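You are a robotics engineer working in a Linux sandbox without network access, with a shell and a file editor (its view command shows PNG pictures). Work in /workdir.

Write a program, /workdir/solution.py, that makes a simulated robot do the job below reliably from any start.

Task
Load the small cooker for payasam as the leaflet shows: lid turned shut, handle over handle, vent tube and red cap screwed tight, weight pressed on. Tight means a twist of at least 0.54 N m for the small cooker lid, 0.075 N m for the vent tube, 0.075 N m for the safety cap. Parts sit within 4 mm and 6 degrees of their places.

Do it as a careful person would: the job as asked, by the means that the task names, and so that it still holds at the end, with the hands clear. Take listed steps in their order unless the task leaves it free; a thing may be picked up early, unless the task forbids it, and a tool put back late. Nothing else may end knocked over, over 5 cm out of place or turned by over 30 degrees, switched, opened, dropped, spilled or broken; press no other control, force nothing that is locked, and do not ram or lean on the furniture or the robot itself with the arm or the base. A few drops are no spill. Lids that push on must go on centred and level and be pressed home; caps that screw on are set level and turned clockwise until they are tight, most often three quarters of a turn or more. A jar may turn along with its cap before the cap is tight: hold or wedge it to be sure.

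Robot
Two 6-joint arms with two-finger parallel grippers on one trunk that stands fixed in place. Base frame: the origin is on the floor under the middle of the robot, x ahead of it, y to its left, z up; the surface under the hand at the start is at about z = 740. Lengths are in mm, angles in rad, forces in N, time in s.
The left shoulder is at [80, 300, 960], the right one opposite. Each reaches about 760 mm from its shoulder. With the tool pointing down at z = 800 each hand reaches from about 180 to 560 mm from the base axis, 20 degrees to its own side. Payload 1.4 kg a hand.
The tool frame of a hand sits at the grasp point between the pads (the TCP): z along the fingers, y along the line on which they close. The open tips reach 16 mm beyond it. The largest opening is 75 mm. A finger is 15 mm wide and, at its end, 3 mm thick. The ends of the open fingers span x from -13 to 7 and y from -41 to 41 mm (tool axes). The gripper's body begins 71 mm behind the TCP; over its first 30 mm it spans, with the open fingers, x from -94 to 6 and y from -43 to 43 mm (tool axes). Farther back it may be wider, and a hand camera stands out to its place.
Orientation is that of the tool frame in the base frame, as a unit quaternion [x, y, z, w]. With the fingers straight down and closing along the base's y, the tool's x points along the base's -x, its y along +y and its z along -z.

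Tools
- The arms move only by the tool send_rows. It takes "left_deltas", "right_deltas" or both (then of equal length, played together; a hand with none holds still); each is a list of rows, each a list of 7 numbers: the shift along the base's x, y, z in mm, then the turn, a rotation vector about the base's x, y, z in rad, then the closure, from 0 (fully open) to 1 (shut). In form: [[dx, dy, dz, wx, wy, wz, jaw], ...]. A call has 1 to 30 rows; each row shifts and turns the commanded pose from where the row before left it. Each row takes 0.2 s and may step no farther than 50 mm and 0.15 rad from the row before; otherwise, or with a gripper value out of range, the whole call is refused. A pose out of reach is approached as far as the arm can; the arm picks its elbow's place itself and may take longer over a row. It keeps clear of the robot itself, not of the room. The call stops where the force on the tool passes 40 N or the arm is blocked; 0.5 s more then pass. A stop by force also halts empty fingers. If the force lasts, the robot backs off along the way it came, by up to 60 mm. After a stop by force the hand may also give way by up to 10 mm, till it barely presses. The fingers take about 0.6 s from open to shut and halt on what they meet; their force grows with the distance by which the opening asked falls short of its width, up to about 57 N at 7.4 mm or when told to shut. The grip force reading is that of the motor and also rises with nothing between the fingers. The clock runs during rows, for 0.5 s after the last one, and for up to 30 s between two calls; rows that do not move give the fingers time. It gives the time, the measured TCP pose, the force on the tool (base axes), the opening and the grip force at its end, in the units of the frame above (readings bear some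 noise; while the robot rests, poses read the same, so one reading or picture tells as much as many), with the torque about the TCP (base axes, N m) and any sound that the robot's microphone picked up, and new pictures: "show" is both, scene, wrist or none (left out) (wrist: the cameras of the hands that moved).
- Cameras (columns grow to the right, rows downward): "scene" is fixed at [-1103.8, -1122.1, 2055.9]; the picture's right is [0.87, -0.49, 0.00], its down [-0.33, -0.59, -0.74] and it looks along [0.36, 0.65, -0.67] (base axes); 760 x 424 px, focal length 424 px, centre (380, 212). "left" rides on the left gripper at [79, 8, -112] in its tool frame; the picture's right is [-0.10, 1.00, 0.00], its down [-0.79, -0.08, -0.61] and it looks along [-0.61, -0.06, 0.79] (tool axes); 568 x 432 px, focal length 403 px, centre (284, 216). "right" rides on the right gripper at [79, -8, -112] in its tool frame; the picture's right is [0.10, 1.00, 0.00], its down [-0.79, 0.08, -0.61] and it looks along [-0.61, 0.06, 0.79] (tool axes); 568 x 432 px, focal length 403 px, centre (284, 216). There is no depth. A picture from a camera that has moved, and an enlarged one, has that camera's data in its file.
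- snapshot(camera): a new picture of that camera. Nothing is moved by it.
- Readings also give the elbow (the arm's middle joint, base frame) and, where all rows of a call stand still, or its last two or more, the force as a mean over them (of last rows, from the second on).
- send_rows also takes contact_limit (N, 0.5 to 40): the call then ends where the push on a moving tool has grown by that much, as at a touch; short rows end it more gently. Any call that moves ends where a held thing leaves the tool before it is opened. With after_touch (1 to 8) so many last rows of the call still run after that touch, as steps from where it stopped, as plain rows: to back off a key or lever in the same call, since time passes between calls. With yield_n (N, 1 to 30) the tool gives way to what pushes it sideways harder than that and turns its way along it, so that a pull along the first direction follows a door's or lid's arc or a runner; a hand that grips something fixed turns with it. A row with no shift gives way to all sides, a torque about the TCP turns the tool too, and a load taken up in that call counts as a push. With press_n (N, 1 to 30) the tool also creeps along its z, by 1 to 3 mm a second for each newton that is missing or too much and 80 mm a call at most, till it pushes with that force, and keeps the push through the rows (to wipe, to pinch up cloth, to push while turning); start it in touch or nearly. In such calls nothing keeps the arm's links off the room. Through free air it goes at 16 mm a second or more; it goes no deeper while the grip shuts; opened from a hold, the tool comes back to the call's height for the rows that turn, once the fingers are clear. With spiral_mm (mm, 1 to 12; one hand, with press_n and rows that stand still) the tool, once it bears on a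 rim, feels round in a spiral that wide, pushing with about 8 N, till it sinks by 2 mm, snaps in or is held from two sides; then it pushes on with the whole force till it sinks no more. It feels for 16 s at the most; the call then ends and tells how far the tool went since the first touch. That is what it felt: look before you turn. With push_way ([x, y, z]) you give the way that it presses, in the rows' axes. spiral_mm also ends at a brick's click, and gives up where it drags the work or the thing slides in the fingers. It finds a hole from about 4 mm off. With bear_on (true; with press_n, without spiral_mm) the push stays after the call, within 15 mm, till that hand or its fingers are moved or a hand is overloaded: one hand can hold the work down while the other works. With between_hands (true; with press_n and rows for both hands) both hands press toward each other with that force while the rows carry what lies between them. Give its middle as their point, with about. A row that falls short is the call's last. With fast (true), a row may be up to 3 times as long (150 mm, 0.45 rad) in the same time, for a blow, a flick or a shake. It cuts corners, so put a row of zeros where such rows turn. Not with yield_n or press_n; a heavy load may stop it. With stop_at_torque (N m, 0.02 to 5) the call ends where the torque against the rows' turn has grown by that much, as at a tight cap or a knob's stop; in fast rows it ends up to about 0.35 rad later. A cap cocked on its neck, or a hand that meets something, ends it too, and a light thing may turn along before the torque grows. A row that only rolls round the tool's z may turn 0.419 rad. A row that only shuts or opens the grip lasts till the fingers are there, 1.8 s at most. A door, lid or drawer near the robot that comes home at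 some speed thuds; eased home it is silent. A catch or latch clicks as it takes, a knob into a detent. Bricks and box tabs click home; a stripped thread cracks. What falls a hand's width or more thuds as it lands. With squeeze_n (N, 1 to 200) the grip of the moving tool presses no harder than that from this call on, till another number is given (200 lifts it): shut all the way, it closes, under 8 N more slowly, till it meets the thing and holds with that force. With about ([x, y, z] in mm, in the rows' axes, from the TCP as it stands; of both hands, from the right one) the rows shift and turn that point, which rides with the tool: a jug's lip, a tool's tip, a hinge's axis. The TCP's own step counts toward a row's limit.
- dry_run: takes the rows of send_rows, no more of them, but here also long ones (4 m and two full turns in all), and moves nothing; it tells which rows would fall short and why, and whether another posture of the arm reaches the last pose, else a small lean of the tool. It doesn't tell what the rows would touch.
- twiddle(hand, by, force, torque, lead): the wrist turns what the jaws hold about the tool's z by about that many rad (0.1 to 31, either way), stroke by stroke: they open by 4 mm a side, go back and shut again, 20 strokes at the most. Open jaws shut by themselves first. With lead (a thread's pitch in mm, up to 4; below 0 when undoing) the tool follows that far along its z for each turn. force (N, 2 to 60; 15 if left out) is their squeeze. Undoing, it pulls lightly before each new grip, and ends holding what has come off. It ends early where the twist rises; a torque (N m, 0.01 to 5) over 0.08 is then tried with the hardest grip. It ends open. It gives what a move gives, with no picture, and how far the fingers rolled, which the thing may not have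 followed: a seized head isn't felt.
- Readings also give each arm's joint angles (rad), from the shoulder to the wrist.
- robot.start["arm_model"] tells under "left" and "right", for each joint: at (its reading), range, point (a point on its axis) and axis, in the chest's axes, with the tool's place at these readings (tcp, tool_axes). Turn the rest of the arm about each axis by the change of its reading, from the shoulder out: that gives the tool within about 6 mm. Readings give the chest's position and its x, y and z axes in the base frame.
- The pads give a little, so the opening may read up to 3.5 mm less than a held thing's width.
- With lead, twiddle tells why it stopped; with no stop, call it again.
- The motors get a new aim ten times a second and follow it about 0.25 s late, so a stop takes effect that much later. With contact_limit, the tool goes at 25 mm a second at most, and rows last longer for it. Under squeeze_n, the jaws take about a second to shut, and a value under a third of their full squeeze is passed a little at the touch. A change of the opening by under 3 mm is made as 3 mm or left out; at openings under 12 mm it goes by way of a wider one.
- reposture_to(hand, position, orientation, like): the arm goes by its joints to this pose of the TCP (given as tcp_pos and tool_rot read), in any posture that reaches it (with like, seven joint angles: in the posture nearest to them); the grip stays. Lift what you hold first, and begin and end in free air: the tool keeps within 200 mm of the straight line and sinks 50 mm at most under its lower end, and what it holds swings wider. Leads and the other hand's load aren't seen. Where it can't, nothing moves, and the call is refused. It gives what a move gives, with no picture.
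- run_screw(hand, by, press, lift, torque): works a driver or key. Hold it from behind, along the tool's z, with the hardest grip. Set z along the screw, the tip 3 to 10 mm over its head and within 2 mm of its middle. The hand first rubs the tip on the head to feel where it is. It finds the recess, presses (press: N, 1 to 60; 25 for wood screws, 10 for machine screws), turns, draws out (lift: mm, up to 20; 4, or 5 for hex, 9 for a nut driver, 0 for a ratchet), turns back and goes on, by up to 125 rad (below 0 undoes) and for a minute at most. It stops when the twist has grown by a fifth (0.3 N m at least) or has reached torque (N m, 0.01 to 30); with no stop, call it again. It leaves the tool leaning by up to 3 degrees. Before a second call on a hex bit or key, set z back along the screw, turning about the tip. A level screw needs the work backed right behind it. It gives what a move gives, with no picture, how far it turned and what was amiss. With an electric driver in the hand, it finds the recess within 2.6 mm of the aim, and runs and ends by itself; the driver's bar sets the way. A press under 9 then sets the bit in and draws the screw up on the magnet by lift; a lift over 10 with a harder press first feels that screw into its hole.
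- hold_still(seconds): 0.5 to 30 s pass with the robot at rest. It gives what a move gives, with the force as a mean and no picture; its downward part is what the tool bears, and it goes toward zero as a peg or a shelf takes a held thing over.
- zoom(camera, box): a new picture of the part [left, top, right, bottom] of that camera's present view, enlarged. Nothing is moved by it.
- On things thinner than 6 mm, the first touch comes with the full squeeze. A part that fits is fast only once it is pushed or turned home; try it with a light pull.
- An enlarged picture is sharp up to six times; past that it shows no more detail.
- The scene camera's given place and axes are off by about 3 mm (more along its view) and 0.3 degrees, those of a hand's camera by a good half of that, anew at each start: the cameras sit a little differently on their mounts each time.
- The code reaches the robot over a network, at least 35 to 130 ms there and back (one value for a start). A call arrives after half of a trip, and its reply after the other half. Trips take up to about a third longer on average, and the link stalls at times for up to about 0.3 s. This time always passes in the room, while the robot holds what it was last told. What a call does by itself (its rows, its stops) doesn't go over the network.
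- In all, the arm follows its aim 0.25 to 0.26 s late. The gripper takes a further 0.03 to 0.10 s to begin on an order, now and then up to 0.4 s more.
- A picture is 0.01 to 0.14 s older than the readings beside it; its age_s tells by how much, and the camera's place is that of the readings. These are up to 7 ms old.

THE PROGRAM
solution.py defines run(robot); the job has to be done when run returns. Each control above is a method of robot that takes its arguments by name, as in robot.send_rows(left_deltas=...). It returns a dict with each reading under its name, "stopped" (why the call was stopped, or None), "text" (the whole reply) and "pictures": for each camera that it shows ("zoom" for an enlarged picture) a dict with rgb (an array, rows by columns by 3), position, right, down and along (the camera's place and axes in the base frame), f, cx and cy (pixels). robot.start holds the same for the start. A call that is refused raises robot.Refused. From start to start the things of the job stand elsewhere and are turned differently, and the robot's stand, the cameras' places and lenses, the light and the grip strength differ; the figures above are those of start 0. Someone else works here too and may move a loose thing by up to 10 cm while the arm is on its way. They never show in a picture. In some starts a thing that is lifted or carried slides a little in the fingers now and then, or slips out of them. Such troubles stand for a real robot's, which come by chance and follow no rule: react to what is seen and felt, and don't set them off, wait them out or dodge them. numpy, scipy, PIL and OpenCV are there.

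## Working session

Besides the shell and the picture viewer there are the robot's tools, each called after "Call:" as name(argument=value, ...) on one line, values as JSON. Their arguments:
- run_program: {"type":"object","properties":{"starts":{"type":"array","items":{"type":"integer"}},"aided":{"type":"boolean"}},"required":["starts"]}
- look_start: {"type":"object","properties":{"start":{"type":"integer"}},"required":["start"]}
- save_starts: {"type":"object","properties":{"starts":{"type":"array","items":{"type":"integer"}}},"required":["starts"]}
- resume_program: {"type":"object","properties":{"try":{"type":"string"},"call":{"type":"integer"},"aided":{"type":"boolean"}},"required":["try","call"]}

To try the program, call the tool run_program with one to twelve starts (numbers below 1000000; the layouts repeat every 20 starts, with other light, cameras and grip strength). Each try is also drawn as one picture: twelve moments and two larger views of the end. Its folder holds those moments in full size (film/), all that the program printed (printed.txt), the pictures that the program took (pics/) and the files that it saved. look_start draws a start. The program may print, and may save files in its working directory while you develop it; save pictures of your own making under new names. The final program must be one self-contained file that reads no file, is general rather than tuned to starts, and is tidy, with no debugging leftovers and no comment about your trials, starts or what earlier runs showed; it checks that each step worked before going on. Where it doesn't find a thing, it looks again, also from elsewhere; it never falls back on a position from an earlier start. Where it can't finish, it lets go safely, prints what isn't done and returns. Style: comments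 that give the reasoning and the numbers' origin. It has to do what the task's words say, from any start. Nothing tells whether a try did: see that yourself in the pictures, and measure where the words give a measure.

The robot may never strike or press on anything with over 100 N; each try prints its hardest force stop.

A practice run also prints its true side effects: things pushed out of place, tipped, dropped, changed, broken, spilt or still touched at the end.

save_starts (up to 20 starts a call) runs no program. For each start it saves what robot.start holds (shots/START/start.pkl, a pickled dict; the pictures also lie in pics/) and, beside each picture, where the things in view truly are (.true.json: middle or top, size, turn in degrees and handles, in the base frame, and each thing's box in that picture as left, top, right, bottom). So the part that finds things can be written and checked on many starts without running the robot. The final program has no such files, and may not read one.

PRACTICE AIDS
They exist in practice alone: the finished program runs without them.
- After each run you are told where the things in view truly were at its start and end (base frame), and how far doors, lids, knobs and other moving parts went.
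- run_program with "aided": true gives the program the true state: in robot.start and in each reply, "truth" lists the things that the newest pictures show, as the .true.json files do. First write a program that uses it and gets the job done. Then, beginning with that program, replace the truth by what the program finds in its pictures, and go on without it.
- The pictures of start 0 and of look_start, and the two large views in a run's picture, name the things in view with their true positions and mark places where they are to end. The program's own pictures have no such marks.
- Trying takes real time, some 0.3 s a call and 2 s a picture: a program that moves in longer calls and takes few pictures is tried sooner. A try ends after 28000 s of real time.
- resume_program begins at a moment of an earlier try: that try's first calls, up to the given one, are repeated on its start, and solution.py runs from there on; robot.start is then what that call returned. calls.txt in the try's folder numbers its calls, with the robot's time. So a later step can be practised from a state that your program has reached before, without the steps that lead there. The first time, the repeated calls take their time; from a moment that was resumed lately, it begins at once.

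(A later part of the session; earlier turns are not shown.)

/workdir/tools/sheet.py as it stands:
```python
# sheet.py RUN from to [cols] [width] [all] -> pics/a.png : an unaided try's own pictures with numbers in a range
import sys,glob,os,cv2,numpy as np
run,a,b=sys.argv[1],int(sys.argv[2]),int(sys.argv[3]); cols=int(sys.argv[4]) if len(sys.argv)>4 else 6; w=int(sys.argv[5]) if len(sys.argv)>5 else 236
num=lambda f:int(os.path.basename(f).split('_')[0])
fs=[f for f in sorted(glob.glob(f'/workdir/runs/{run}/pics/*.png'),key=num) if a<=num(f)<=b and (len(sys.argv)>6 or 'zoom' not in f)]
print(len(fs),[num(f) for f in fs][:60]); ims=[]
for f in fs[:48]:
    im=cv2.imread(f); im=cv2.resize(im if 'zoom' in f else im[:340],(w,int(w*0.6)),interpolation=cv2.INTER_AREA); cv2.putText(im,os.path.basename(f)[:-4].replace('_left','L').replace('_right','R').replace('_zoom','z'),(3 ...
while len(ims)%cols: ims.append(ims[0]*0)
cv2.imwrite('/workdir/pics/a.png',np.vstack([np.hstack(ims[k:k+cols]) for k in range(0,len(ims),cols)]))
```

View /workdir/pics/a.png

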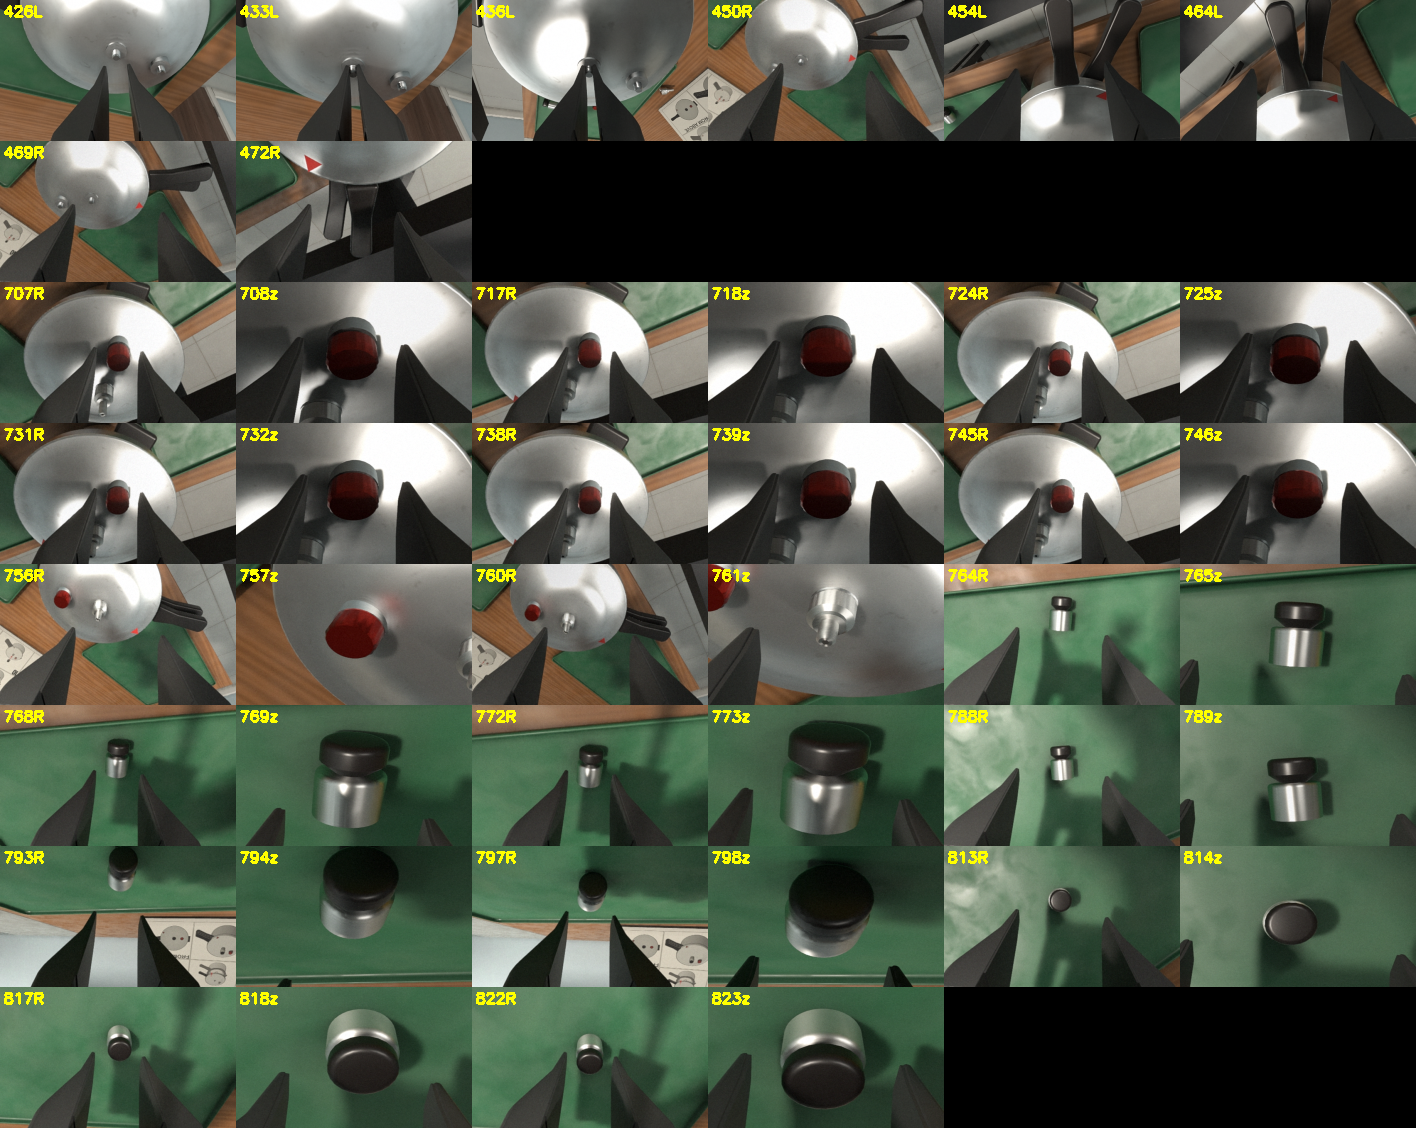

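```bash
cd /workdir && python3 tools/sheet.py 101_start319 410 424 3 440 | cut -c1-200; cmp solution.py final_v6.py && echo same
```

```text
4 [412, 416, 420, 424]
same
```

View /workdir/pics/a.png

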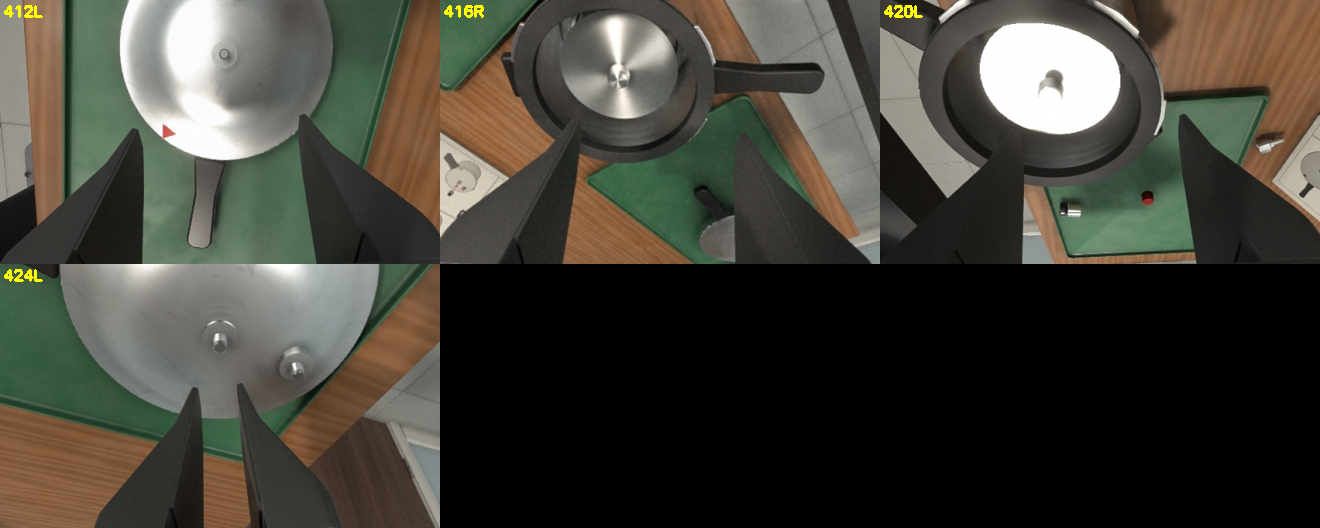

